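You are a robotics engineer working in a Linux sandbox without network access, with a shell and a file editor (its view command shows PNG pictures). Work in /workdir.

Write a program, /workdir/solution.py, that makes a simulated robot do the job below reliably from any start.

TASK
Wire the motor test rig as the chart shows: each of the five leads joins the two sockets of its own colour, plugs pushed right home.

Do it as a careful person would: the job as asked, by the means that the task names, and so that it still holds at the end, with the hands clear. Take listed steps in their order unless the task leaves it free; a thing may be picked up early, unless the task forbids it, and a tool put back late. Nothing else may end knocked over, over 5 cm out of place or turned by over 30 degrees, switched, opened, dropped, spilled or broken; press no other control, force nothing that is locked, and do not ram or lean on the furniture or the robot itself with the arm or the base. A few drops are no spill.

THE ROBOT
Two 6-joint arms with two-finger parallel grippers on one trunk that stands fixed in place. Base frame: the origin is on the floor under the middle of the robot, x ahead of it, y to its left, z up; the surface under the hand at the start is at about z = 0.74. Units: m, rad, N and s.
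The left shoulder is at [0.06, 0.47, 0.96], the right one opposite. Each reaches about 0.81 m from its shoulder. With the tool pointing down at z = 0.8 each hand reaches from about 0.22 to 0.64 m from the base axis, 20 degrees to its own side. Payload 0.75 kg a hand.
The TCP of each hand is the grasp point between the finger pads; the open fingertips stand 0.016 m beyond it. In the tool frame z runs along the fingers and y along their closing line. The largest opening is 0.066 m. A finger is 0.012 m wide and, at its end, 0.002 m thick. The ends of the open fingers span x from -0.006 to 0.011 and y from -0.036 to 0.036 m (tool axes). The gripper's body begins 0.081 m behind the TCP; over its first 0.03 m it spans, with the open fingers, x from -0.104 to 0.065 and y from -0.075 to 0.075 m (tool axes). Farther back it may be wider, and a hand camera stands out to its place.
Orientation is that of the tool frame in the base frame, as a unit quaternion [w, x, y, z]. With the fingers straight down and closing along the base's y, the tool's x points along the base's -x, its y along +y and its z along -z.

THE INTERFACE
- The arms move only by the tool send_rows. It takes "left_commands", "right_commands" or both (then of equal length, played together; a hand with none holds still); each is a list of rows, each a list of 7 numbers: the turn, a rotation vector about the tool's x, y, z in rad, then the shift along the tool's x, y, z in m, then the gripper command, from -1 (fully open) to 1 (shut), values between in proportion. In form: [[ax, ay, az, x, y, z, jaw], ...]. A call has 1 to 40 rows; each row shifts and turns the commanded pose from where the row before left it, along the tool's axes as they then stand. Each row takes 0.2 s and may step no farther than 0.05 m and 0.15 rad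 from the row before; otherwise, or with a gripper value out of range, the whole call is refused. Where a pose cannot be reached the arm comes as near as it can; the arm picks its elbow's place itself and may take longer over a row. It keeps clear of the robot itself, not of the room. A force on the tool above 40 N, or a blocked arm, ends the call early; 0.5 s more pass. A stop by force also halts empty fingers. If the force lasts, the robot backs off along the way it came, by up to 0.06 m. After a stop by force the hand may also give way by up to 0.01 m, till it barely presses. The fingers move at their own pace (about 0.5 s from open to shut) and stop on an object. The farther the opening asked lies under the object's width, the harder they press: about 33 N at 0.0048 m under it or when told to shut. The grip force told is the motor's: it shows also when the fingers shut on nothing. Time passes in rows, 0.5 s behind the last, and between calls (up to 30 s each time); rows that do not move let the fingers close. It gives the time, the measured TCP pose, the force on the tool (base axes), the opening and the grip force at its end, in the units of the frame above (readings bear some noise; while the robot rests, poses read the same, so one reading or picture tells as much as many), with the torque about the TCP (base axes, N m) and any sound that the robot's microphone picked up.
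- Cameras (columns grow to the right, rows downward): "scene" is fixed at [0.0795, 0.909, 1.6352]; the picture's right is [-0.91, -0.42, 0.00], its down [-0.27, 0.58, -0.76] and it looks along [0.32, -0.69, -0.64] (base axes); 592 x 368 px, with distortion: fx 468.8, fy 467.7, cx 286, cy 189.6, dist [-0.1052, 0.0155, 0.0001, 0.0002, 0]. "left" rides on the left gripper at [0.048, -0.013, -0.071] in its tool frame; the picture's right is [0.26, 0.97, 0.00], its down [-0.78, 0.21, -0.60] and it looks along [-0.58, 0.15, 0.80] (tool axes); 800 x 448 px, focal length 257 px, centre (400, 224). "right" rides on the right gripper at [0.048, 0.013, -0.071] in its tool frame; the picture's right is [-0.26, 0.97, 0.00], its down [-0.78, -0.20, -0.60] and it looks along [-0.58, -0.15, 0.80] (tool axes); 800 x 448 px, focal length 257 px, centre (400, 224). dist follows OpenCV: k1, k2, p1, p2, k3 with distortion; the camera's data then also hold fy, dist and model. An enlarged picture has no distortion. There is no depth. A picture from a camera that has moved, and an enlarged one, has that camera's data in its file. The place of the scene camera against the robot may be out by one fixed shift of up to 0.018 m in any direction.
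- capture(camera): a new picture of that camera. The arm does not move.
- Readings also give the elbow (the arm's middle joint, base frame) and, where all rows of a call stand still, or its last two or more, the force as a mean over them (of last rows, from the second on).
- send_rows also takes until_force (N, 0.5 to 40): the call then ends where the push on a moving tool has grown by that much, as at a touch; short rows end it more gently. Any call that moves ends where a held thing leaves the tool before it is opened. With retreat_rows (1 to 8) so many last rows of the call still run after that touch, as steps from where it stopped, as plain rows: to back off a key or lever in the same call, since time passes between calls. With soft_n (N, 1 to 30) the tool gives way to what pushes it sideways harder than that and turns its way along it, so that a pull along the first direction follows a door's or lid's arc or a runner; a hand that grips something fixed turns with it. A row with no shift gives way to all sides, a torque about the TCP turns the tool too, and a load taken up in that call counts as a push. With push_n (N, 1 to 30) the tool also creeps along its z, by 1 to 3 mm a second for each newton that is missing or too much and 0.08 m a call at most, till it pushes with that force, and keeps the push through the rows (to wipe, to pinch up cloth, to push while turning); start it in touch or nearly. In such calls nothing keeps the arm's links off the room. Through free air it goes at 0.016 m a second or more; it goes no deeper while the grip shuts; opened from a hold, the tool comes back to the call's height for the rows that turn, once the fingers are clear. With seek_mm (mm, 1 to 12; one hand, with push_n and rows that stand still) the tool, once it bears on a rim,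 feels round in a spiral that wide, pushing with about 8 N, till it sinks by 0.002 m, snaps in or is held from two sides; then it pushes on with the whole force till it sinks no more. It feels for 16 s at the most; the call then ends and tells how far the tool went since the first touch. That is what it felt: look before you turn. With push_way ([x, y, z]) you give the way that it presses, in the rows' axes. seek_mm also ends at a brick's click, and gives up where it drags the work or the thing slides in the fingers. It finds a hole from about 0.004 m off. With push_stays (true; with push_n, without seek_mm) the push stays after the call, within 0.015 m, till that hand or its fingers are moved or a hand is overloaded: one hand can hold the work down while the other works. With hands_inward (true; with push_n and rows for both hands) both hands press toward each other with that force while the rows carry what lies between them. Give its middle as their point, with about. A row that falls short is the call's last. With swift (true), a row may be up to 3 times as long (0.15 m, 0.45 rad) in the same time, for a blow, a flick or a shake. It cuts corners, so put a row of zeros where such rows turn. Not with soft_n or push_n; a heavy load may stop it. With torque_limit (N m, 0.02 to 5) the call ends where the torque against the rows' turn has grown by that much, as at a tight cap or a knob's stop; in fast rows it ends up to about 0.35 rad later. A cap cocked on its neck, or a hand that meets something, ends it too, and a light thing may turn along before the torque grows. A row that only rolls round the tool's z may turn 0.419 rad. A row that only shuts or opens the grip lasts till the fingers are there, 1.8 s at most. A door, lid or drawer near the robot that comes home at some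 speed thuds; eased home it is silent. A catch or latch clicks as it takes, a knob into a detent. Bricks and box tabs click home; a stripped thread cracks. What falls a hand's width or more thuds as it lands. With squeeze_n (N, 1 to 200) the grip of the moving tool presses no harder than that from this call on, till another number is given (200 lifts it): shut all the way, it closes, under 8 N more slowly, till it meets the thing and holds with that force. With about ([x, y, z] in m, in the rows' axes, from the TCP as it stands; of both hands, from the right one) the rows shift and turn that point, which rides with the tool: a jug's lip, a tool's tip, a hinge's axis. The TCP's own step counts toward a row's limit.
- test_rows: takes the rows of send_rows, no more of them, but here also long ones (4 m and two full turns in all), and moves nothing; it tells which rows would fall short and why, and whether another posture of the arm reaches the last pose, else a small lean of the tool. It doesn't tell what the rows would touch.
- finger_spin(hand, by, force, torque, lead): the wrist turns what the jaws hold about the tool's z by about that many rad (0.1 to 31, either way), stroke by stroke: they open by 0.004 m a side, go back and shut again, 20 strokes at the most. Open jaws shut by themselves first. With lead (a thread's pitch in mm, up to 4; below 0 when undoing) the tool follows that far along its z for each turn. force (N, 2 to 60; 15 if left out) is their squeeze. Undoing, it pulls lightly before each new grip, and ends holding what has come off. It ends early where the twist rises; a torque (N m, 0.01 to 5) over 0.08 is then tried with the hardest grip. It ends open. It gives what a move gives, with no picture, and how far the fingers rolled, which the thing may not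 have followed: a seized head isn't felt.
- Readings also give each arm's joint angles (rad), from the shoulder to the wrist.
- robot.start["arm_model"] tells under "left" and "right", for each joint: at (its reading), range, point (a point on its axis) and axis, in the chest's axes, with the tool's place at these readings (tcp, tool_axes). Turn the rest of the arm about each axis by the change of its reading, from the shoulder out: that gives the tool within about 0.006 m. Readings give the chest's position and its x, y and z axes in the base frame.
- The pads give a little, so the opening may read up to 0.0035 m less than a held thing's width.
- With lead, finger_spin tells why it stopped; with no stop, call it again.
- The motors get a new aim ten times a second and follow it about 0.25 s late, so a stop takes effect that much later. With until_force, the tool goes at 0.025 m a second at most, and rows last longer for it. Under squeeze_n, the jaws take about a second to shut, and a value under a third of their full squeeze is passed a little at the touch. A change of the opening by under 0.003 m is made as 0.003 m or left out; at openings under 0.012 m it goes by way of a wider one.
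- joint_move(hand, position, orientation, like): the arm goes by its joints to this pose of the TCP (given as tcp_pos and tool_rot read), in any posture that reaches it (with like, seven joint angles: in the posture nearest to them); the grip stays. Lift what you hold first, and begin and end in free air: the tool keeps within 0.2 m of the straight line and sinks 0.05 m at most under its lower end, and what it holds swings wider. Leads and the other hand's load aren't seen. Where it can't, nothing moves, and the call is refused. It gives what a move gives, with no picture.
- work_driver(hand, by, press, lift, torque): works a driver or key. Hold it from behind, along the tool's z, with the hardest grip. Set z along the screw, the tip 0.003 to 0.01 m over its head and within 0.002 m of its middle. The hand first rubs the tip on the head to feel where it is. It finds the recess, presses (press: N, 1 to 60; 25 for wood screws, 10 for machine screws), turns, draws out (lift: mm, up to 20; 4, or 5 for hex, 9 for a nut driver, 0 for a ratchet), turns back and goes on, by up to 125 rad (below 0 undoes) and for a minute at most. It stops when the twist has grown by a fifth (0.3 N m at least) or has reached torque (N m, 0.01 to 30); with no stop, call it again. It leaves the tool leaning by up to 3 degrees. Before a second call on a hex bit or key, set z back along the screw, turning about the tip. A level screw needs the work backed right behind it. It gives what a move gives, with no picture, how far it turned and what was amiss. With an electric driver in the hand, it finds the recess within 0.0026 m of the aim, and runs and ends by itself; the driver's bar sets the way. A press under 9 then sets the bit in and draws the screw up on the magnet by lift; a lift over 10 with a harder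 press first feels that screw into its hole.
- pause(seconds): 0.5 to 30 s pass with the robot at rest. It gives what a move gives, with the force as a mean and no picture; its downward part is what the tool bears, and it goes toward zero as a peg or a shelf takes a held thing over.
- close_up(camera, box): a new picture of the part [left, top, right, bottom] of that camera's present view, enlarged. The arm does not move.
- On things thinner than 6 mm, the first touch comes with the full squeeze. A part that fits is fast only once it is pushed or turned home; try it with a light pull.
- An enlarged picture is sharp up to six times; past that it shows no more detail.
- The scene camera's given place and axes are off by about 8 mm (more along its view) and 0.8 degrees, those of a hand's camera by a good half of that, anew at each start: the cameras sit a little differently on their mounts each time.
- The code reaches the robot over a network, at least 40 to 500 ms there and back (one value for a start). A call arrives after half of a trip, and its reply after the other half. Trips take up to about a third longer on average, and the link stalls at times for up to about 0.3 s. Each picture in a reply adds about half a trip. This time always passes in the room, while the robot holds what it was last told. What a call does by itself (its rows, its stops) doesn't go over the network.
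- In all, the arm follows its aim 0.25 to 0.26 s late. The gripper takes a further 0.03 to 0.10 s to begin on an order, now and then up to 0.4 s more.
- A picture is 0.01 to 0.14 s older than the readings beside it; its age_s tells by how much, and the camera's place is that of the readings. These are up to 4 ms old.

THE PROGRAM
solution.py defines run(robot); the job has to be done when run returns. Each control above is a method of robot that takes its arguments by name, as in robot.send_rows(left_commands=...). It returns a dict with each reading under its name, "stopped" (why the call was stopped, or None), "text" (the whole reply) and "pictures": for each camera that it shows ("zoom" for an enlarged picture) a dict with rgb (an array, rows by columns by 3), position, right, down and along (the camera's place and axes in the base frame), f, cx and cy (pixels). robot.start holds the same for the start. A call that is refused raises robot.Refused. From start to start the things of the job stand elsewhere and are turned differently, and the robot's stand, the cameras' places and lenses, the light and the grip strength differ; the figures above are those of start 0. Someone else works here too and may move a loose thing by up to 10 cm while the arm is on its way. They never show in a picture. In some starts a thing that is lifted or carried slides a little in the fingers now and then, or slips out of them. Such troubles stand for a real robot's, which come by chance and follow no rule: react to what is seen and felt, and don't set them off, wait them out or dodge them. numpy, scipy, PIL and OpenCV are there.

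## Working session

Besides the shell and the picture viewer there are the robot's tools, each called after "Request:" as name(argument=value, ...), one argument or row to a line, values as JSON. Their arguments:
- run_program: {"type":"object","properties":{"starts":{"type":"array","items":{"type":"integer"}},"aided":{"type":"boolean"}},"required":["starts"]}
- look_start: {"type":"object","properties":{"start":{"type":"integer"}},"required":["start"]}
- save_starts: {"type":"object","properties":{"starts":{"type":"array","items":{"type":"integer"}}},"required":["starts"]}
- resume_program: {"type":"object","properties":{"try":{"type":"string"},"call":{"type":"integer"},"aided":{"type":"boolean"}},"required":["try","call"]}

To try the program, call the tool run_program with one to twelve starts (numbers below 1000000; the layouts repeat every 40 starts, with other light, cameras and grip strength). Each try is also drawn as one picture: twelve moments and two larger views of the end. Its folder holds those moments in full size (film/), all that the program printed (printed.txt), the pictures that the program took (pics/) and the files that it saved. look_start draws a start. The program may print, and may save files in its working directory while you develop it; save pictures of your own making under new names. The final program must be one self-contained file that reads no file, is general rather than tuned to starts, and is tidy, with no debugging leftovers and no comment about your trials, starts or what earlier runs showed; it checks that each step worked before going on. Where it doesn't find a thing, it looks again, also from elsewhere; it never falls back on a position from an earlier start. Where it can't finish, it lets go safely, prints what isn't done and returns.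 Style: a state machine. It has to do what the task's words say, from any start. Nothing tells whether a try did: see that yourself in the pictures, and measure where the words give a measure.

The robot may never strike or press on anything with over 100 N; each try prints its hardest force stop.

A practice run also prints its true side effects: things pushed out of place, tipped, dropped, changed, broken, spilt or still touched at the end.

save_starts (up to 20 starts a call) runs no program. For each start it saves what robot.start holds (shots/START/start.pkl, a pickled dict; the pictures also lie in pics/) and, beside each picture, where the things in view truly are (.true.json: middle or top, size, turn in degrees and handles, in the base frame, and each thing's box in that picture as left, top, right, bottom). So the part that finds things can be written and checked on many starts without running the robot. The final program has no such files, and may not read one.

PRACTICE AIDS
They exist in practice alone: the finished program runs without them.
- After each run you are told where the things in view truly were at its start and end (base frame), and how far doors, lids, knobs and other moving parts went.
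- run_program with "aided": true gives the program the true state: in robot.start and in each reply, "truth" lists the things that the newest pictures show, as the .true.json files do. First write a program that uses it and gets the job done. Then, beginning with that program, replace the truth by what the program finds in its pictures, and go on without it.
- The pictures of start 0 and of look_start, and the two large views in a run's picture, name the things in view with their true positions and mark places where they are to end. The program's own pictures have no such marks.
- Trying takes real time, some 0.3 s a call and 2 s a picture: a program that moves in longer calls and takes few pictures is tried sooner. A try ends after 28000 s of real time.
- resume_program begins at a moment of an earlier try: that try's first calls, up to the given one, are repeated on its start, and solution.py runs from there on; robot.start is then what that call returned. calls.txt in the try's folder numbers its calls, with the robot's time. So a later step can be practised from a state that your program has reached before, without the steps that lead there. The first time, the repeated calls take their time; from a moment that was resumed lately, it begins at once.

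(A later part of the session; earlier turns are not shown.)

```bash
cd /workdir && wc -l src/*.py && cat src/00_head.py src/10_view.py src/15_fingers.py
```

```text
  154 src/00_head.py
  145 src/10_view.py
   60 src/15_fingers.py
  179 src/20_rig.py
  196 src/30_plug.py
  152 src/40_arm.py
  173 src/50_station.py
  101 src/60_plan.py
   78 src/70_bench.py
  408 src/80_job.py
    4 src/90_run.py
 1650 total
"""Wire the motor test rig: put both plugs of each lead into the sockets of its colour."""
import copy
import itertools

import cv2
import numpy as np
from scipy import ndimage
from scipy.optimize import least_squares
from scipy.spatial.transform import Rotation

HANDS = ("left", "right")
OTHER = {"left": "right", "right": "left"}
X, Y, Z = np.eye(3)
DEG = np.pi / 180
TABLE = 0.74


class Trouble(Exception):
    """A step didn't go as planned."""


# ---------------------------------------------------------------- geometry

def unit(v):
    v = np.asarray(v, float)
    return v / np.linalg.norm(v, axis=-1, keepdims=True)


def rot(vector):
    return cv2.Rodrigues(np.asarray(vector, float))[0]


def turn_of(R):
    return Rotation.from_matrix(R).as_rotvec()


def frame(R=np.eye(3), p=(0, 0, 0)):
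    T = np.eye(4)
    T[:3, :3], T[:3, 3] = R, p
    return T


def inverse(T):
    return frame(T[:3, :3].T, -T[:3, :3].T @ T[:3, 3])


def apply(T, points):
    return np.asarray(points, float) @ T[:3, :3].T + T[:3, 3]


def nudge(x):
    """The frame with rotation vector x[:3] and shift x[3:6]."""
    return frame(rot(x[:3]), x[3:6])


def shifted(T, shift):
    return frame(T[:3, :3], T[:3, 3] + shift)


def raised(T, height):
    return shifted(T, max(0.0, height - T[2, 3]) * Z)


def gap(A, B):
    """Distance and angle between two frames."""
    return np.linalg.norm(A[:3, 3] - B[:3, 3]), np.linalg.norm(turn_of(A[:3, :3].T @ B[:3, :3]))


def difference(A, B):
    """The turn and the shift from one frame to another, in the first one's axes."""
    D = inverse(A) @ B
    return np.r_[turn_of(D[:3, :3]), D[:3, 3]]


def blend(A, B, s):
    R = A[:3, :3] @ rot(s * turn_of(A[:3, :3].T @ B[:3, :3]))
    return frame(R, (1 - s) * A[:3, 3] + s * B[:3, 3])


def tool_axes(heading, tilt, roll=0.0):
    """Tool axes for a level plug that points along `heading`: the fingers lean forward
    by `tilt` and the hand is rolled about the plug by `roll`."""
    return rot(Z * heading) @ rot(X * roll) @ rot(-Y * tilt) @ np.diag([-1.0, 1.0, -1.0])


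class Kinematics:
    """Six joints with a spherical wrist, taken from the robot's own arm model."""

    def __init__(self, model, chest):
        real = [0, 1, 3, 4, 5, 6]
        points = np.array(model["point"])[real]
        axes = np.array(model["axis"])[real]
        tcp = np.array(model["tcp"])
        for j, angle in enumerate(np.array(model["at"])[real]):
            R = rot(-angle * unit(axes[j]))
            points[j + 1:] = (points[j + 1:] - points[j]) @ R.T + points[j]
            axes[j + 1:] = axes[j + 1:] @ R.T
            tcp = R @ (tcp - points[j]) + points[j]
        self.limits = np.array(model["range"])[real]
        self.signs = np.sign(axes.sum(axis=1))
        self.shoulder = points[1] + chest
        self.upper = (points[2] - points[1]) * [1, 0, 1]
        self.fore = points[4, 2] - points[2, 2]
        self.hand = tcp[2] - points[4, 2]

    def chain(self, q):
        """The frames after each joint, and the tool's."""
        a = np.asarray(q) * self.signs
        links = [(self.shoulder, Z), (0 * Z, Y), (self.upper, Y), (0 * Z, Z), (self.fore * Z, Y), (0 * Z, Z)]
        T, frames = np.eye(4), []
        for (shift, axis), angle in zip(links, a):
            T = T @ frame(rot(axis * angle), shift)
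            frames.append(T)
        return frames + [T @ frame(p=self.hand * Z)]

    def forward(self, q):
        return self.chain(q)[-1]

    def solve(self, T, nearest=False):
        """Joint angles with the elbow up and the wrist bent downward; out of reach None, or the nearest."""
        w = T[:3, 3] - self.hand * T[:3, 2] - self.shoulder
        upper, reach = np.linalg.norm(self.upper), np.linalg.norm(w)
        bend = (reach ** 2 - upper ** 2 - self.fore ** 2) / (2 * upper * self.fore)
        if abs(bend) >= 0.98 and not nearest:
            return None
        bend, offset = np.arccos(np.clip(bend, -1, 0.98)), np.arctan2(self.upper[0], self.upper[2])
        waist = np.arctan2(w[1], w[0])
        lift = (np.arctan2(np.hypot(w[0], w[1]), w[2]) - offset
                - np.arctan2(self.fore * np.sin(bend), upper + self.fore * np.cos(bend)))
        M = (rot(Z * waist) @ rot(Y * (lift + bend + offset))).T @ T[:3, :3]
        wrist = [np.arctan2(M[1, 2], M[0, 2]), np.arccos(np.clip(M[2, 2], -1, 1)), np.arctan2(M[2, 1], -M[2, 0])]
        return np.array([waist, lift, bend + offset] + wrist) * self.signs

    def axes(self, frames):
        return np.array([F[:3, k] * sign for F, k, sign in zip(frames, (2, 1, 1, 2, 1, 2), self.signs)])

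    def levers(self, q, point):
        """How a point on the hand moves with each joint."""
        frames = self.chain(q)
        return np.cross(self.axes(frames), [point - F[:3, 3] for F in frames[:6]])

    def way(self, start, end, step):
        """Poses from one to another, without the first: the TCP goes straight while the wrist turns evenly."""
        a, b = self.solve(start, True), self.solve(end, True)
        n = int(np.ceil(max(gap(start, end)[0] / step, np.linalg.norm(b - a) / 0.14, 1)))
        poses = []
        for s in np.arange(1, n) / n:
            q, point = a + s * (b - a), start[:3, 3] + s * (end[:3, 3] - start[:3, 3])
            for _ in range(4):
                tcp = self.forward(q)[:3, 3]
                J = self.levers(q, tcp)[:3]
                q[:3] += np.linalg.solve(J @ J.T + 4e-4 * np.eye(3), J @ (point - tcp))
            poses.append(self.forward(q))
        return poses + [end]


# ---------------------------------------------------------------- pictures

class View:
    """One picture and its camera. `T` is the camera's frame (right, down, along)."""

    def __init__(self, picture):
        self.rgb = np.asarray(picture["rgb"], np.float32) / 255
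        self.height, self.width = self.rgb.shape[:2]
        axes = np.array([picture["right"], picture["down"], picture["along"]], float).T
        self.read = frame(Rotation.from_matrix(axes).as_matrix(), picture["position"])
        self.T = self.read
        self.f = np.array([picture["f"], picture.get("fy", picture["f"])], float)
        self.centre = np.array([picture["cx"], picture["cy"]], float) - 0.5
        self.dist = picture.get("dist")
        self.free = np.ones((self.height, self.width), np.float32)
        self.channels, self.likenesses = {}, {}

    def pixels(self, local):
        """Pixels of points given in the camera's frame."""
        xy = local[..., :2] / np.maximum(local[..., 2:], 1e-3)
        if self.dist is not None:
            r2 = np.minimum((xy ** 2).sum(-1, keepdims=True), 2.0)
            xy = xy * (1 + self.dist[0] * r2 + self.dist[1] * r2 ** 2)
        return xy * self.f + self.centre

    def project(self, points, T=None):
        return self.pixels(apply(inverse(self.T if T is None else T), points))

    def rays(self, uv):
        seen = (np.asarray(uv, float) - self.centre) / self.f
        xy = seen
        for _ in range(8 if self.dist is not None else 0):
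            r2 = (xy ** 2).sum(-1, keepdims=True)
            xy = seen / (1 + self.dist[0] * r2 + self.dist[1] * r2 ** 2)
        return np.concatenate([xy, np.ones_like(xy[..., :1])], -1) @ self.T[:3, :3].T

    def cast(self, uv, height):
        d = self.rays(uv)
        return self.T[:3, 3] + d * (height - self.T[2, 3]) / d[..., 2:]

    def scale(self, point):
        """Pixels per metre at a point."""
        return self.f[0] / max(apply(inverse(self.T), point)[2], 1e-3)

    def without(self, solids, margin):
        """This picture with what lies behind these convex solids, widened by `margin` metres, as not seen."""
        view = copy.copy(self)
        view.free = self.free.copy()
        for solid in solids:
            local = apply(inverse(self.T), solid)
            ahead, behind = local[local[:, 2] > 0.004], local[local[:, 2] <= 0.004]
            if not len(ahead):
                continue
            cuts = [a + (b - a) * (a[2] - 0.004) / (a[2] - b[2]) for a in ahead for b in behind]
            wide = (np.vstack([ahead] + cuts)[:, None] + margin * np.array([X, -X, Y, -Y])).reshape(-1, 3)
            hull = cv2.convexHull(np.clip(self.pixels(wide), -2e4, 2e4).round().astype(np.int32))
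            cv2.fillConvexPoly(view.free, hull, 0.0)
        return view

    def shows(self, points):
        return (sample(self.free, self.project(points)) > 0.5) & (apply(inverse(self.T), points)[:, 2] > 0.02)

    def channel(self, name):
        if name not in self.channels:
            self.channels[name] = cv2.GaussianBlur(colour_channel(self.rgb, name), (0, 0), 0.7)
        return self.channels[name]

    def likeness(self, colour):
        """1 where the picture has a lead's colour, -1 where it hasn't, near 0 where something hides it."""
        if not self.likenesses:
            seen = self.rgb[::4, ::4][self.free[::4, ::4] > 0] if self.free[::4, ::4].any() else self.rgb[0]
            white = np.median(seen[seen.min(1) >= np.percentile(seen.min(1), 70)], axis=0)
            r, g, b = cv2.split(cv2.GaussianBlur(self.rgb, (0, 0), 0.6) / np.maximum(white, 0.05))
            top = np.maximum(np.maximum(r, g), b) + 0.1
            levels = {"red": (r - np.maximum(g, b)) / top / 0.24, "green": (g - np.maximum(r, b)) / top / 0.15,
                      "blue": (b - np.maximum(r, g)) / top / 0.2, "yellow": (np.minimum(r, g) - b) / top / 0.28}
            levels["black"] = np.minimum((1 - top) / 0.45, 2.2 - np.max(list(levels.values()), axis=0))
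            levels["gold"] = levels["yellow"] * 2.5
            likenesses = {name: np.clip(2.5 * (level - 1), -1, 1) for name, level in levels.items()}
            leads = np.max([likenesses[name] for name in COLOURS], axis=0)
            covered = cv2.dilate((leads > 0).astype(np.uint8), np.ones((3, 3))) > 0
            for name, likeness in likenesses.items():
                self.likenesses[name] = np.where(covered, np.maximum(likeness, -0.3), likeness)
        return self.likenesses[colour] * self.free


def colour_channel(rgb, name):
    """A picture that is bright where the named colour is."""
    r, g, b = np.moveaxis(rgb, -1, 0)
    return np.ascontiguousarray({
        "white": lambda: np.minimum(np.minimum(r, g), b),
        "black": lambda: -np.maximum(np.maximum(r, g), b),
        "red": lambda: r - np.maximum(g, b),
        "green": lambda: g - (r + b) / 2,
        "blue": lambda: b - (r + g) / 2,
        "yellow": lambda: (r + g) / 2 - b,
    }[name]())


def sample(image, uv, outside=0.0):
    uv = np.asarray(uv, np.float32)
    flat = uv.reshape(-1, uv.shape[-2], 2) if uv.ndim > 2 else uv[None]
    out = cv2.remap(image, np.ascontiguousarray(flat), None, cv2.INTER_LINEAR,
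                    borderMode=cv2.BORDER_CONSTANT, borderValue=[outside] * 4)
    return out.reshape(uv.shape[:-1] + image.shape[2:])


def find_edges(image, free, uv, normals, reach, least):
    """Look along each normal for the place where the picture falls most steeply.
    Gives the offsets, which of them were found, and which could be looked for at all."""
    reach = int(np.ceil(max(reach, 2)))
    steps = np.arange(-reach - 2, reach + 3, dtype=np.float32)
    path = uv[:, None] + normals[:, None] * steps[None, :, None]
    profile, usable = sample(image, path), sample(free, path) > 0.99
    fall = (profile[:, :-2] - profile[:, 2:]) * (usable[:, :-2] & usable[:, 2:])
    peak = (fall[:, 1:-1] >= fall[:, :-2]) & (fall[:, 1:-1] > fall[:, 2:]) & usable[:, :-4] & usable[:, 4:]
    nearness = np.exp(-0.7 * (steps[2:-2] / reach) ** 2)
    merit = fall[:, 1:-1] * peak * nearness
    k, n = merit.argmax(1) + 1, np.arange(len(uv))
    a, b, c = fall[n, k - 1], fall[n, k], fall[n, k + 1]
    offsets = steps[k + 1] + np.clip(0.5 * (a - c) / np.minimum(a - 2 * b + c, -1e-6), -0.5, 0.5)
    visible = usable[:, reach:reach + 5].all(1)
    return offsets, visible & (merit.max(1) > 0) & (b > least), visible


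def refine(residuals, x, spread, prior=None, rounds=4):
    """Robust Gauss-Newton. `residuals` are in units of their noise; the parameters are
    held to `prior` within `spread`. Gives the parameters and their covariance."""
    x, spread = np.array(x, float), np.asarray(spread, float)
    prior = np.zeros_like(x) if prior is None else prior
    for _ in range(rounds):
        r = residuals(x)
        J = np.stack([(residuals(x + 1e-5 * e) - r) / 1e-5 for e in np.eye(len(x))], 1)
        w = 1 / (1 + (r / 2) ** 2)
        H = J.T @ (J * w[:, None]) + np.diag(spread ** -2.0)
        x = x - np.linalg.solve(H, J.T @ (w * r) + (x - prior) / spread ** 2)
    return x, np.linalg.inv(H)


def normals_of(uv, ahead):
    """Unit normals to the left of the way from `uv` to `ahead`."""
    d = ahead - uv
    return np.stack([d[:, 1], -d[:, 0]], 1) / np.maximum(np.linalg.norm(d, axis=1, keepdims=True), 1e-9)


# ---------------------------------------------------------------- the hand

# The finger on the tool's +y side, from its inner face, as two convex solids.
FINGER = [np.array([[0.009, 0, 0.015], [-0.001, 0, 0.015], [0.009, 0.002, 0.015], [-0.001, 0.002, 0.015],
                    [0.022, 0.027, -0.045], [0.022, 0.0075, -0.045],
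                    [-0.029, 0.0076, -0.066], [-0.029, 0.027, -0.066]]),
          np.array([[x, y, z] for y in (0.0078, 0.027) for x, z in
                    ((0.022, -0.043), (0.029, -0.049), (0.031, -0.056), (0.022, -0.072), (-0.02, -0.072))])]
FINGER_EDGES = [((0.0148, 0.0135, -0.0128), (0.0092, 0.0023, 0.0142)),
                ((0.0083, -0.0002, 0.0147), (0.0001, -0.0002, 0.0147)),
                ((-0.001, -0.0001, 0.0138), (-0.0147, 0.0036, -0.0252))]
PAD = np.array([0.004, 0.0, 0.015])
WIDEST = 0.066


def box(x, y, z):
    return np.array(list(itertools.product(x, y, z)), float)


PALM = [box((-0.045, 0.065), (-0.075, 0.075), (-0.081, -0.135)), box((-0.104, -0.04), (-0.025, 0.025), (-0.081, -0.15)),
        box((0.035, 0.068), (-0.028, 0.028), (-0.06, -0.09)), box((-0.04, 0.04), (-0.04, 0.04), (-0.135, -0.24))]


def finger_solids(width):
    return [(solid + Y * width / 2) * [1, side, 1] for solid in FINGER for side in (1, -1)]


def skeleton(solids, spacing):
    """Points along the edges and diagonals of some solids."""
    return np.vstack([np.linspace(a, b, int(np.linalg.norm(b - a) / spacing) + 2)
                      for solid in solids for a, b in itertools.combinations(solid, 2)])


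def find_mount(view, mount, width):
    """Where the camera really sits on the hand, from the outline of the open fingers.
    Gives the camera's frame in the tool's, and the share of the outline that was found."""
    t = np.linspace(0, 1, 20)[:, None]
    points = np.vstack([np.add(a, np.subtract(b, a) * t) for a, b in FINGER_EDGES]) + Y * width / 2
    ways = np.repeat([1e-3 * np.subtract(b, a) for a, b in FINGER_EDGES], len(t), axis=0)
    mirror = np.array([1, -1, 1])
    points, ways = np.vstack([points, points * mirror]), np.vstack([ways, -ways * mirror])

    def outline(T):
        uv = view.project(points, T)
        return uv, -normals_of(uv, view.project(points + ways, T))

    light = cv2.GaussianBlur(np.minimum(view.rgb.max(2), 0.5), (0, 0), 1.5)
    shifts = box(*[np.arange(-0.015, 0.0151, 0.001)] * 3)
    uv, normal = view.pixels(apply(inverse(mount), points[None, ::2] - shifts[:, None])), outline(mount)[1][::2]
    contrast = sample(light, uv + 3 * normal, 0.2) - sample(light, uv - 3 * normal, 0.2)
    x = np.r_[0, 0, 0, shifts[np.sqrt(np.clip(contrast, 0, 1)).mean(1).argmax()]]
    for reach in (5, 3, 2):
        uv, normal = outline(nudge(x) @ mount)
        offsets, found, _ = find_edges(view.channel("black"), view.free, uv, normal, reach, 0.04)
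        target = uv + normal * offsets[:, None]
        x, _ = refine(lambda x: ((view.project(points, nudge(x) @ mount) - target) * normal).sum(1)[found] * 6 / reach,
                      x, [0.005] * 3 + [0.02] * 3)
    return nudge(x) @ mount, np.mean(found & (abs(offsets) < 0.7))
```

```bash
cd /workdir && cat src/80_job.py
```

```text
# ---------------------------------------------------------------- the job

CARRY_HEIGHT = SOCKET_HEIGHT + 0.048
FREE_FRONT = BODY_FRONT + 0.085
HOME = 0.003
SIGHT_BIAS = np.array([0.001, 0, -0.0005])
MISS_OFFSETS = np.array([[0, 0, 0], [0, 0, 0], [0, 0, 2], [0, 0, -2], [0, 2, 0], [0, -2, 0]]) / 1000
SPANS = {"blue": ("yellow", "green"), "red": ("black",)}
MOST_PICKS, MOST_TROUBLES = 45, 20


class Job:
    """The state machine. Each state does one step, checks it, and gives the next state."""

    def __init__(self, robot):
        self.robot, self.station = robot, Station(robot)
        self.bench, self.planner = Bench(self.station), Planner(self.station)
        self.arm = self.plug = self.tilt = self.relay = self.k = None
        self.held = self.roll = self.socket = self.bias = None
        self.picks = self.troubles = self.misses = self.pushes = self.checks = 0
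        self.failures = {colour: np.zeros((len(HANDS), len(TILTS))) for colour in COLOURS}
        self.searches = dict.fromkeys(COLOURS, 0)
        self.last_seen, self.unsure = {}, set()

    def run(self):
        state = self.survey
        while state:
            try:
                trace(state.__name__.upper(), level=1)
                state = state()
            except (Trouble, self.robot.Refused) as trouble:
                print(f"{state.__name__}: {trouble}")
                self.troubles += 1
                state = self.recover if state != self.finish else None

    # ---- finding things

    def survey(self):
        for arm in self.station.arms.values():
            self.arm = arm
            if not self.station.survey(arm):
                raise Trouble("the rig isn't seen well")
        return self.scan

    def scan(self):
        for spot in self.bench.spots():
            if any(map(self.bench.missing, COLOURS)):
                self.bench.look_at(spot)
        trace("scan", [(p.colour, mm(p.middle[:2]), round(p.merit, 2), p.crowding.min().round(2)) for p in self.bench.plugs])
        return self.choose

    def search(self, colour):
        """Look for a plug, first where one was last seen, and each time from another side."""
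        turn = (0, 60, -60)[self.searches[colour]] * DEG
        near = self.last_seen.get(colour, self.station.rig[:3, 3])
        for spot in sorted(self.bench.spots(), key=lambda spot: np.linalg.norm(spot - near)):
            self.bench.look_at(spot, turn)
            if not self.bench.missing(colour):
                return
        self.searches[colour] += 1

    # ---- choosing

    def choose(self):
        bench = self.bench
        if self.picks > MOST_PICKS or self.troubles > MOST_TROUBLES:
            return self.finish
        if self.unsure:
            return self.check
        for colour in COLOURS:
            if bench.missing(colour) and self.searches[colour] < (1 if bench.plugs else 3):
                trace("search", colour)
                self.search(colour)
                return self.choose
        options = [self.option(plug) for plug in bench.plugs]
        options = [option for option in options if option[0] < NEVER / 2]
        if not options:
            self.checks += 1
            self.unsure = set(self.station.seated)
            return self.check if self.checks == 1 and self.unsure else self.finish
        _, self.plug, self.k, self.arm, self.tilt, self.relay = min(options, key=lambda option: option[0])
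        self.last_seen[self.plug.colour] = self.plug.middle
        if self.plug.fresh:
            return self.take
        bench.look_at(self.plug.middle)
        if self.plug in bench.plugs:
            bench.plugs.remove(self.plug)
        return self.choose

    def option(self, plug):
        """The best way to go on with a plug: (cost, plug, socket, arm, tilt, whether it is laid down on the way)."""
        bench, station = self.bench, self.station
        sockets = bench.open_sockets(plug.colour)
        mates = [other.middle[1] for other in bench.loose(plug.colour) if other is not plug]
        leftmost = plug.middle[1] > mates[0] if mates else plug.frame[1, 0] > 0
        k = sockets[0 if leftmost else -1]
        picks, seats = self.planner.pick_costs(plug.frame) + self.failures[plug.colour], self.planner.seat_costs(k)
        relay = picks.min() + seats.min() + 5 < (picks + seats).min()
        cost, arm, tilt = self.planner.hold(picks + (seats.min() + 5 if relay else seats))
        before = -apply(inverse(station.rig), plug.middle)[0]
        cost += 4 * before - 120 * max(0, 0.09 - before) + 15 * plug.crowding.min()
        cost += 3 * any(map(bench.open_sockets, SPANS.get(plug.colour, ()))) - 4 * (len(sockets) == 1)
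        return cost, plug, k, arm, tilt, relay

    def fail(self):
        """Make the hold that has just failed, and the like of it, dearer for this lead."""
        costs = self.failures[self.plug.colour]
        costs += 0.7
        costs[HANDS.index(self.arm.hand)] += 0.5 + 1.5 * (TILTS == self.tilt)

    # ---- taking a plug

    def holding(self):
        return self.arm.opening == 0 and self.arm.width > 0.006

    def find_again(self):
        """Look closely at the chosen plug. False if it no longer lies there."""
        old = self.plug
        self.bench.disturb()
        self.bench.read(self.station.look(self.arm, old.middle, 0.04), old.middle, 0.05)
        for plug in self.bench.loose(old.colour):
            if plug.fresh and gap(plug.frame, old.frame)[0] < 0.012 and gap(plug.frame, old.frame)[1] < 0.25:
                self.plug = plug
                return True
        if old in self.bench.plugs:
            self.bench.plugs.remove(old)
        return False

    def take(self):
        station, arm = self.station, self.arm
        self.picks += 1
        roll = self.planner.pick(arm, self.plug.frame, self.tilt)[1]
        trace("take", self.plug.colour, mm(self.plug.middle[:2]), round(heading_of(self.plug.frame) / DEG), "->", self.k,
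              arm.hand, round(self.tilt / DEG), round(roll / DEG), "relay" * int(self.relay), self.plug.crowding.round(2))

        def over(height, back=BACKS[0]):
            return shifted(self.bench.flat(self.plug.frame) @ grip_on(self.tilt, roll, back), height * Z)

        arm.opening = NARROW
        station.travel(arm, over(HOVER))
        station.track(arm, over(0.035), rest=2)
        if not self.find_again():
            trace("gone")
            return self.choose
        order = np.roll(np.arange(len(BACKS)), int(self.failures[self.plug.colour].min() / 0.69))
        back = BACKS[np.argmin(self.plug.crowding + 0.02 * order)]
        for height in (0.022, 0.013, 0.006):
            station.track(arm, over(height, back))
        station.track(arm, over(-0.001, back), learn=0)
        down = (arm.pose - over(0, back))[:3, 3]
        station.grip(arm, 0)
        self.held = inverse(grip_on(self.tilt, 0, back))
        off = (inverse(arm.pose @ self.held) @ self.bench.flat(self.plug.frame))[:3, 3]
        self.held = self.held @ frame(p=np.clip(off * [1, 0, 1], -0.004, 0.004))
        trace("  grip", round(back * 1000), self.plug.crowding.round(2), "off", mm(down), "w", arm.width)
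        if not 0.008 < arm.width < 0.0115:
            self.fail()
            return self.let_go
        self.bench.plugs.remove(self.plug)
        self.misses, self.pushes, self.bias = 0, 0, SIGHT_BIAS
        return self.lift

    def tell_held(self, nominal):
        D = inverse(nominal) @ self.held
        return "held %s pitch %.0f" % (mm(D[:3, 3]), np.arcsin(D[2, 0]) / DEG)

    def let_go(self):
        """Open the fingers a little and draw the hand up."""
        self.station.grip(self.arm, NARROW + 0.003)
        self.station.move(self.arm, shifted(self.arm.pose, 0.07 * Z))
        self.bench.disturb()
        return self.choose

    def lift(self):
        station, arm = self.station, self.arm
        self.bench.disturb()
        above = raised(arm.pose, station.table + CARRY_HEIGHT)
        away = min(0, station.rig[0, 3] - 0.085 - above[0, 3])
        toward = np.clip(station.socket(self.k)[1, 3] - above[1, 3], away, -away)
        station.move(arm, shifted(arm.pose, 0.055 * Z), shifted(above, [away, toward, 0]), step=0.02)
        if not self.holding():
            raise Trouble("the plug slipped out")
        return self.tow

    def tow(self):
        """If the lead's other plug lies too near the robot to be taken well, draw it away by the cord."""
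        station, arm = self.station, self.arm
        for mate in self.bench.loose(self.plug.colour):
            if mate.middle[0] < FREE_FRONT and self.planner.pick_costs(mate.frame).min() > 1.5:
                ahead, side = station.rig[0, 3] - 0.1 - mate.middle[0], np.sign(self.plug.middle[1] - mate.middle[1])
                lengths = (CORD + 0.04) * (1 + np.linspace(np.log(ahead / (station.rig[0, 3] - 0.1 - FREE_FRONT)), 0, 6))
                poses = [frame(arm.pose[:3, :3], [mate.middle[0] + ahead, mate.middle[1] + side * length, arm.pose[2, 3]])
                         for length in lengths]
                poses = [pose for pose in poses if arm.ease(pose) > 0.1]
                if poses:
                    trace("tow", mm(mate.middle), mm(poses[0][:3, 3]))
                    station.move(arm, shifted(arm.pose, (poses[0] - arm.pose)[0, 3] * X), poses[0], step=0.02)
        return self.lay_down if self.relay else self.carry

    def lowered(self, pose):
        """This pose, so low that the fingers or the held plug nearly touch the bench."""
        points = np.vstack([apply(self.held, np.vstack(PARTS))] + finger_solids(NARROW))
        return shifted(pose, (self.station.table + 0.003 - apply(pose, points)[:, 2].min()) * Z)

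    def lower(self):
        goal = self.lowered(self.arm.pose)
        self.station.move(self.arm, shifted(goal, 0.025 * Z), step=0.02)
        for height in (0.012, 0.004, 0):
            self.station.track(self.arm, shifted(goal, height * Z))

    def lay_down(self):
        """Put the plug where it can be taken well, by this hand or the other."""
        station, arm = self.station, self.arm
        place = self.planner.resting_place(arm, self.k, [plug.frame for plug in self.bench.plugs])
        if place is not None:
            trace("lay", mm(middle_of(place)[:2]), round(heading_of(place) / DEG))
            height = station.table + CARRY_HEIGHT
            station.move(arm, raised(arm.pose, height), raised(place @ grip_on(TILTS[0], 0), height), step=0.02)
        self.lower()
        self.bench.note(Lying(self.plug.colour, arm.pose @ self.held))
        return self.let_go

    # ---- plugging it in

    def aim(self, depth, aside=0 * X, turn=0 * X):
        """The tool's pose with the pin's tip so deep in the socket."""
        plug = frame(rot(X * self.roll), (depth - PIN_LENGTH) * X + aside - self.bias)
        return self.socket @ frame(rot(turn)) @ plug @ inverse(self.held)

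    def tip(self):
        return apply(inverse(self.socket) @ self.arm.pose @ self.held, PIN_LENGTH * X) + self.bias

    def bear(self, depth, aside, force, sways=np.zeros((1, 6))):
        """Push along the socket. Each of the `sways` turns the plug about the mouth and adds a force."""
        R, mouth = self.socket[:3, :3], self.socket[:3, 3]
        self.station.steer(self.arm, [self.arm.leading(self.aim(depth, aside, sway[:3]), R @ (force * X + sway[3:]), mouth)
                                      for sway in sways], 1)

    def carry(self):
        station, arm = self.station, self.arm
        cost, self.roll = self.planner.seat(arm, self.k, self.held)
        if cost > 15 or self.misses >= len(MISS_OFFSETS):
            self.fail()
            return self.lay_down
        self.socket = station.socket(self.k)
        start = self.aim(-0.05)
        if gap(arm.pose, start)[0] > 0.035:
            height = station.table + CARRY_HEIGHT
            station.move(arm, raised(arm.pose, height), raised(start, height), step=0.02)
        station.move(arm, start, self.aim(-0.033), step=0.015)
        return self.line_up

    def line_up(self):
        """Short of the socket, see where it is and how the plug sits in the fingers."""
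        station, arm, before = self.station, self.arm, self.held
        station.track(arm, self.aim(-0.025))
        station.track(arm, self.aim(-0.019), rest=3)
        if not self.holding():
            raise Trouble("the plug slipped out")
        self.socket = station.sight_socket(arm, self.k)
        view = station.look(arm, apply(arm.pose @ before, -0.01 * X), 0.032)
        held, share = held_plug(view, self.plug.colour, arm.pose, before)
        if share > 0.45:
            self.held = held
        trace("  line", self.tell_held(before), round(share, 2), "roll", round(self.roll / DEG), "tip", mm(self.tip()))
        if np.linalg.norm(self.tip() + 0.019 * X) > 0.008 or gap(before, self.held)[1] > 0.12:
            return self.back_off
        return self.enter

    def back_off(self):
        self.misses += 1
        self.station.move(self.arm, self.arm.pose @ frame(p=-0.03 * self.held[:3, 0]), step=0.01)
        return self.carry

    def enter(self):
        """Lead the pin into the hole with a light push."""
        station, arm, aside = self.station, self.arm, MISS_OFFSETS[self.misses]
        for depth in (-0.012, -0.007, -0.004, -0.003, -0.0025):
            station.track(arm, self.aim(depth, aside))
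            if depth > -0.005 and np.linalg.norm((self.tip() - aside)[1:]) < 0.001:
                break
        tips = [self.tip()]
        for depth, force in ((0, 0), (0.002, 1), (0.003, 4), (0.004, 7), (0.004, 9)):
            self.bear(depth, aside, force)
            tips.append(self.tip())
            if self.tip()[0] > 0.003:
                trace("  in", " |".join(map(mm, tips)))
                return self.push
        trace("  MISS", " |".join(map(mm, tips)))
        ray = unit(self.tip() - apply(inverse(self.socket), (arm.pose @ arm.camera)[:3, 3]))
        self.bias = self.bias - np.clip(self.tip()[0], -0.003, 0.003) * ray / max(ray[0], 0.5)
        self.bear(0, aside, 0)
        return self.back_off

    def push(self):
        """Push straight on, harder and harder, till the plug snaps home; where it binds, rock it."""
        station, arm = self.station, self.arm
        aside, station.heard, steps = self.tip() * [0, 1, 1], "", []
        self.pushes += 1
        wave = np.array([0.6, 1, 1, 0, -1, -1, -1, 0, 0.5, 0])[:, None]
        rocks = [(20, wave * way, n) for n, way in zip("pyYZ", np.diag([0, 0.05, 0.05, 0, 6, 6])[[1, 2, 4, 5]])]
        rocks = rocks[self.k % 4:] + rocks[:self.k % 4]
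        try:
            for force, sways, name in [(force, np.zeros((1, 6)), "") for force in (7, 11, 14, 17, 20)] + rocks:
                if name and name == rocks[0][2]:
                    peek(station, arm)
                self.bear(self.tip()[0] + 0.001, aside, force, sways)
                steps.append("%s%.1f/%.0f" % (name, self.tip()[0] * 1000, np.linalg.norm(arm.force)))
                if "snap" in station.heard or self.tip()[0] > PIN_LENGTH + 0.006:
                    break
            self.bear(self.tip()[0], aside, 0)
        except Trouble as trouble:
            print(f"push: {trouble}")
        trace("  push", *steps, station.heard or "NO SNAP", mm(self.tip()))
        if "snap" in station.heard or not self.holding() or self.tip()[0] > 0.014:
            return self.release
        if self.tip()[0] < 0.007:
            return self.back_off
        return self.regrip if self.pushes < 3 else self.release

    def regrip(self):
        """Let a half-way plug straighten itself in its socket, and take it again."""
        self.station.grip(self.arm, NARROW)
        self.station.track(self.arm, self.aim(self.tip()[0] - 0.001), learn=0)
        self.station.grip(self.arm, 0)
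        return self.push if self.holding() else self.release

    def release(self):
        station, arm = self.station, self.arm
        station.grip(arm, NARROW + 0.003)
        station.move(arm, arm.pose @ frame(p=-0.06 * Z), step=0.015, rest=3)
        station.seated.add(self.k)
        self.checks = 0
        return self.judge(arm, self.k)

    def judge(self, arm, k):
        """See whether a socket has its plug right home, and give the state that follows from it."""
        station, colour = self.station, SOCKETS[k][0]
        self.unsure.discard(k)
        socket = station.sight_socket(arm, k)
        out = plug_in_socket(station.look(arm, apply(socket, -0.02 * X), 0.035), colour, socket)
        if out is None:
            station.seated.discard(k)
            self.failures[colour] += 0.7
            self.last_seen[colour] = socket[:3, 3]
        elif out > HOME:
            self.k, self.plug = k, Lying(colour, station.socket(k) @ frame(p=-out * X))
            return self.take_in_socket
        else:
            self.failures[colour] *= 0
        return self.choose

    def take_in_socket(self):
        """Grip a plug that sticks in its socket short of home."""
        station = self.station
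        self.picks, self.pushes = self.picks + 1, 0
        _, arm, self.tilt = self.planner.hold(self.planner.seat_costs(self.k) + self.failures[self.plug.colour])
        self.arm, self.held = arm, inverse(grip_on(self.tilt, 0, BACKS[1]))
        self.fail()
        self.roll, self.socket, self.bias = self.planner.seat(arm, self.k, self.held)[1], station.socket(self.k), 0 * X
        depth = apply(inverse(self.socket) @ self.plug.frame, PIN_LENGTH * X)[0]
        arm.opening = NARROW + 0.003
        station.travel(arm, self.aim(depth - 0.025, 0.04 * Z))
        for step in (0.6, 0.35, 0.15, 0):
            station.track(arm, self.aim(depth - 0.025 * step, 0.04 * step * Z))
        station.grip(arm, 0)
        station.seated.discard(self.k)
        return self.push if self.holding() else self.release

    def check(self):
        """Look at the sockets that aren't known to be right."""
        k = min(self.unsure)
        self.arm = self.station.view_from_above(apply(self.station.socket(k), -0.02 * X), 0.16)
        return self.judge(self.arm, k)

    # ---- when things go wrong, and the end

    def recover(self):
        """Let go of the plug where it does no harm, and bring the arms back to their parking places."""
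        station, arm = self.station, self.arm
        if self.troubles > MOST_TROUBLES + 3:
            return self.finish
        self.bench.disturb()
        if self.plug is not None:
            self.fail()
        if arm.opening == 0:
            self.last_seen[self.plug.colour] = arm.pose[:3, 3]
            try:
                if self.holding() and arm.pose[0, 3] < station.rig[0, 3] - 0.04:
                    self.lower()
            finally:
                station.grip(arm, NARROW + 0.003)
        for arm in station.arms.values():
            if gap(arm.pose, park_pose(arm))[0] > 0.05:
                station.move(arm, raised(arm.pose, TRAVEL_HEIGHT), step=0.02)
                station.reset(arm)
        return self.choose if self.picks else self.survey

    def finish(self):
        for k, (colour, label, _) in enumerate(SOCKETS):
            if k not in self.station.seated:
                print(f"not done: socket {k + 1} from the left ({colour}, {label}) has no plug")
        for arm in self.station.arms.values():
            arm.opening = max(arm.opening, NARROW)
            self.station.park(arm)
        trace("END", sorted(self.station.seated), "picks", self.picks, "troubles", self.troubles)
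```

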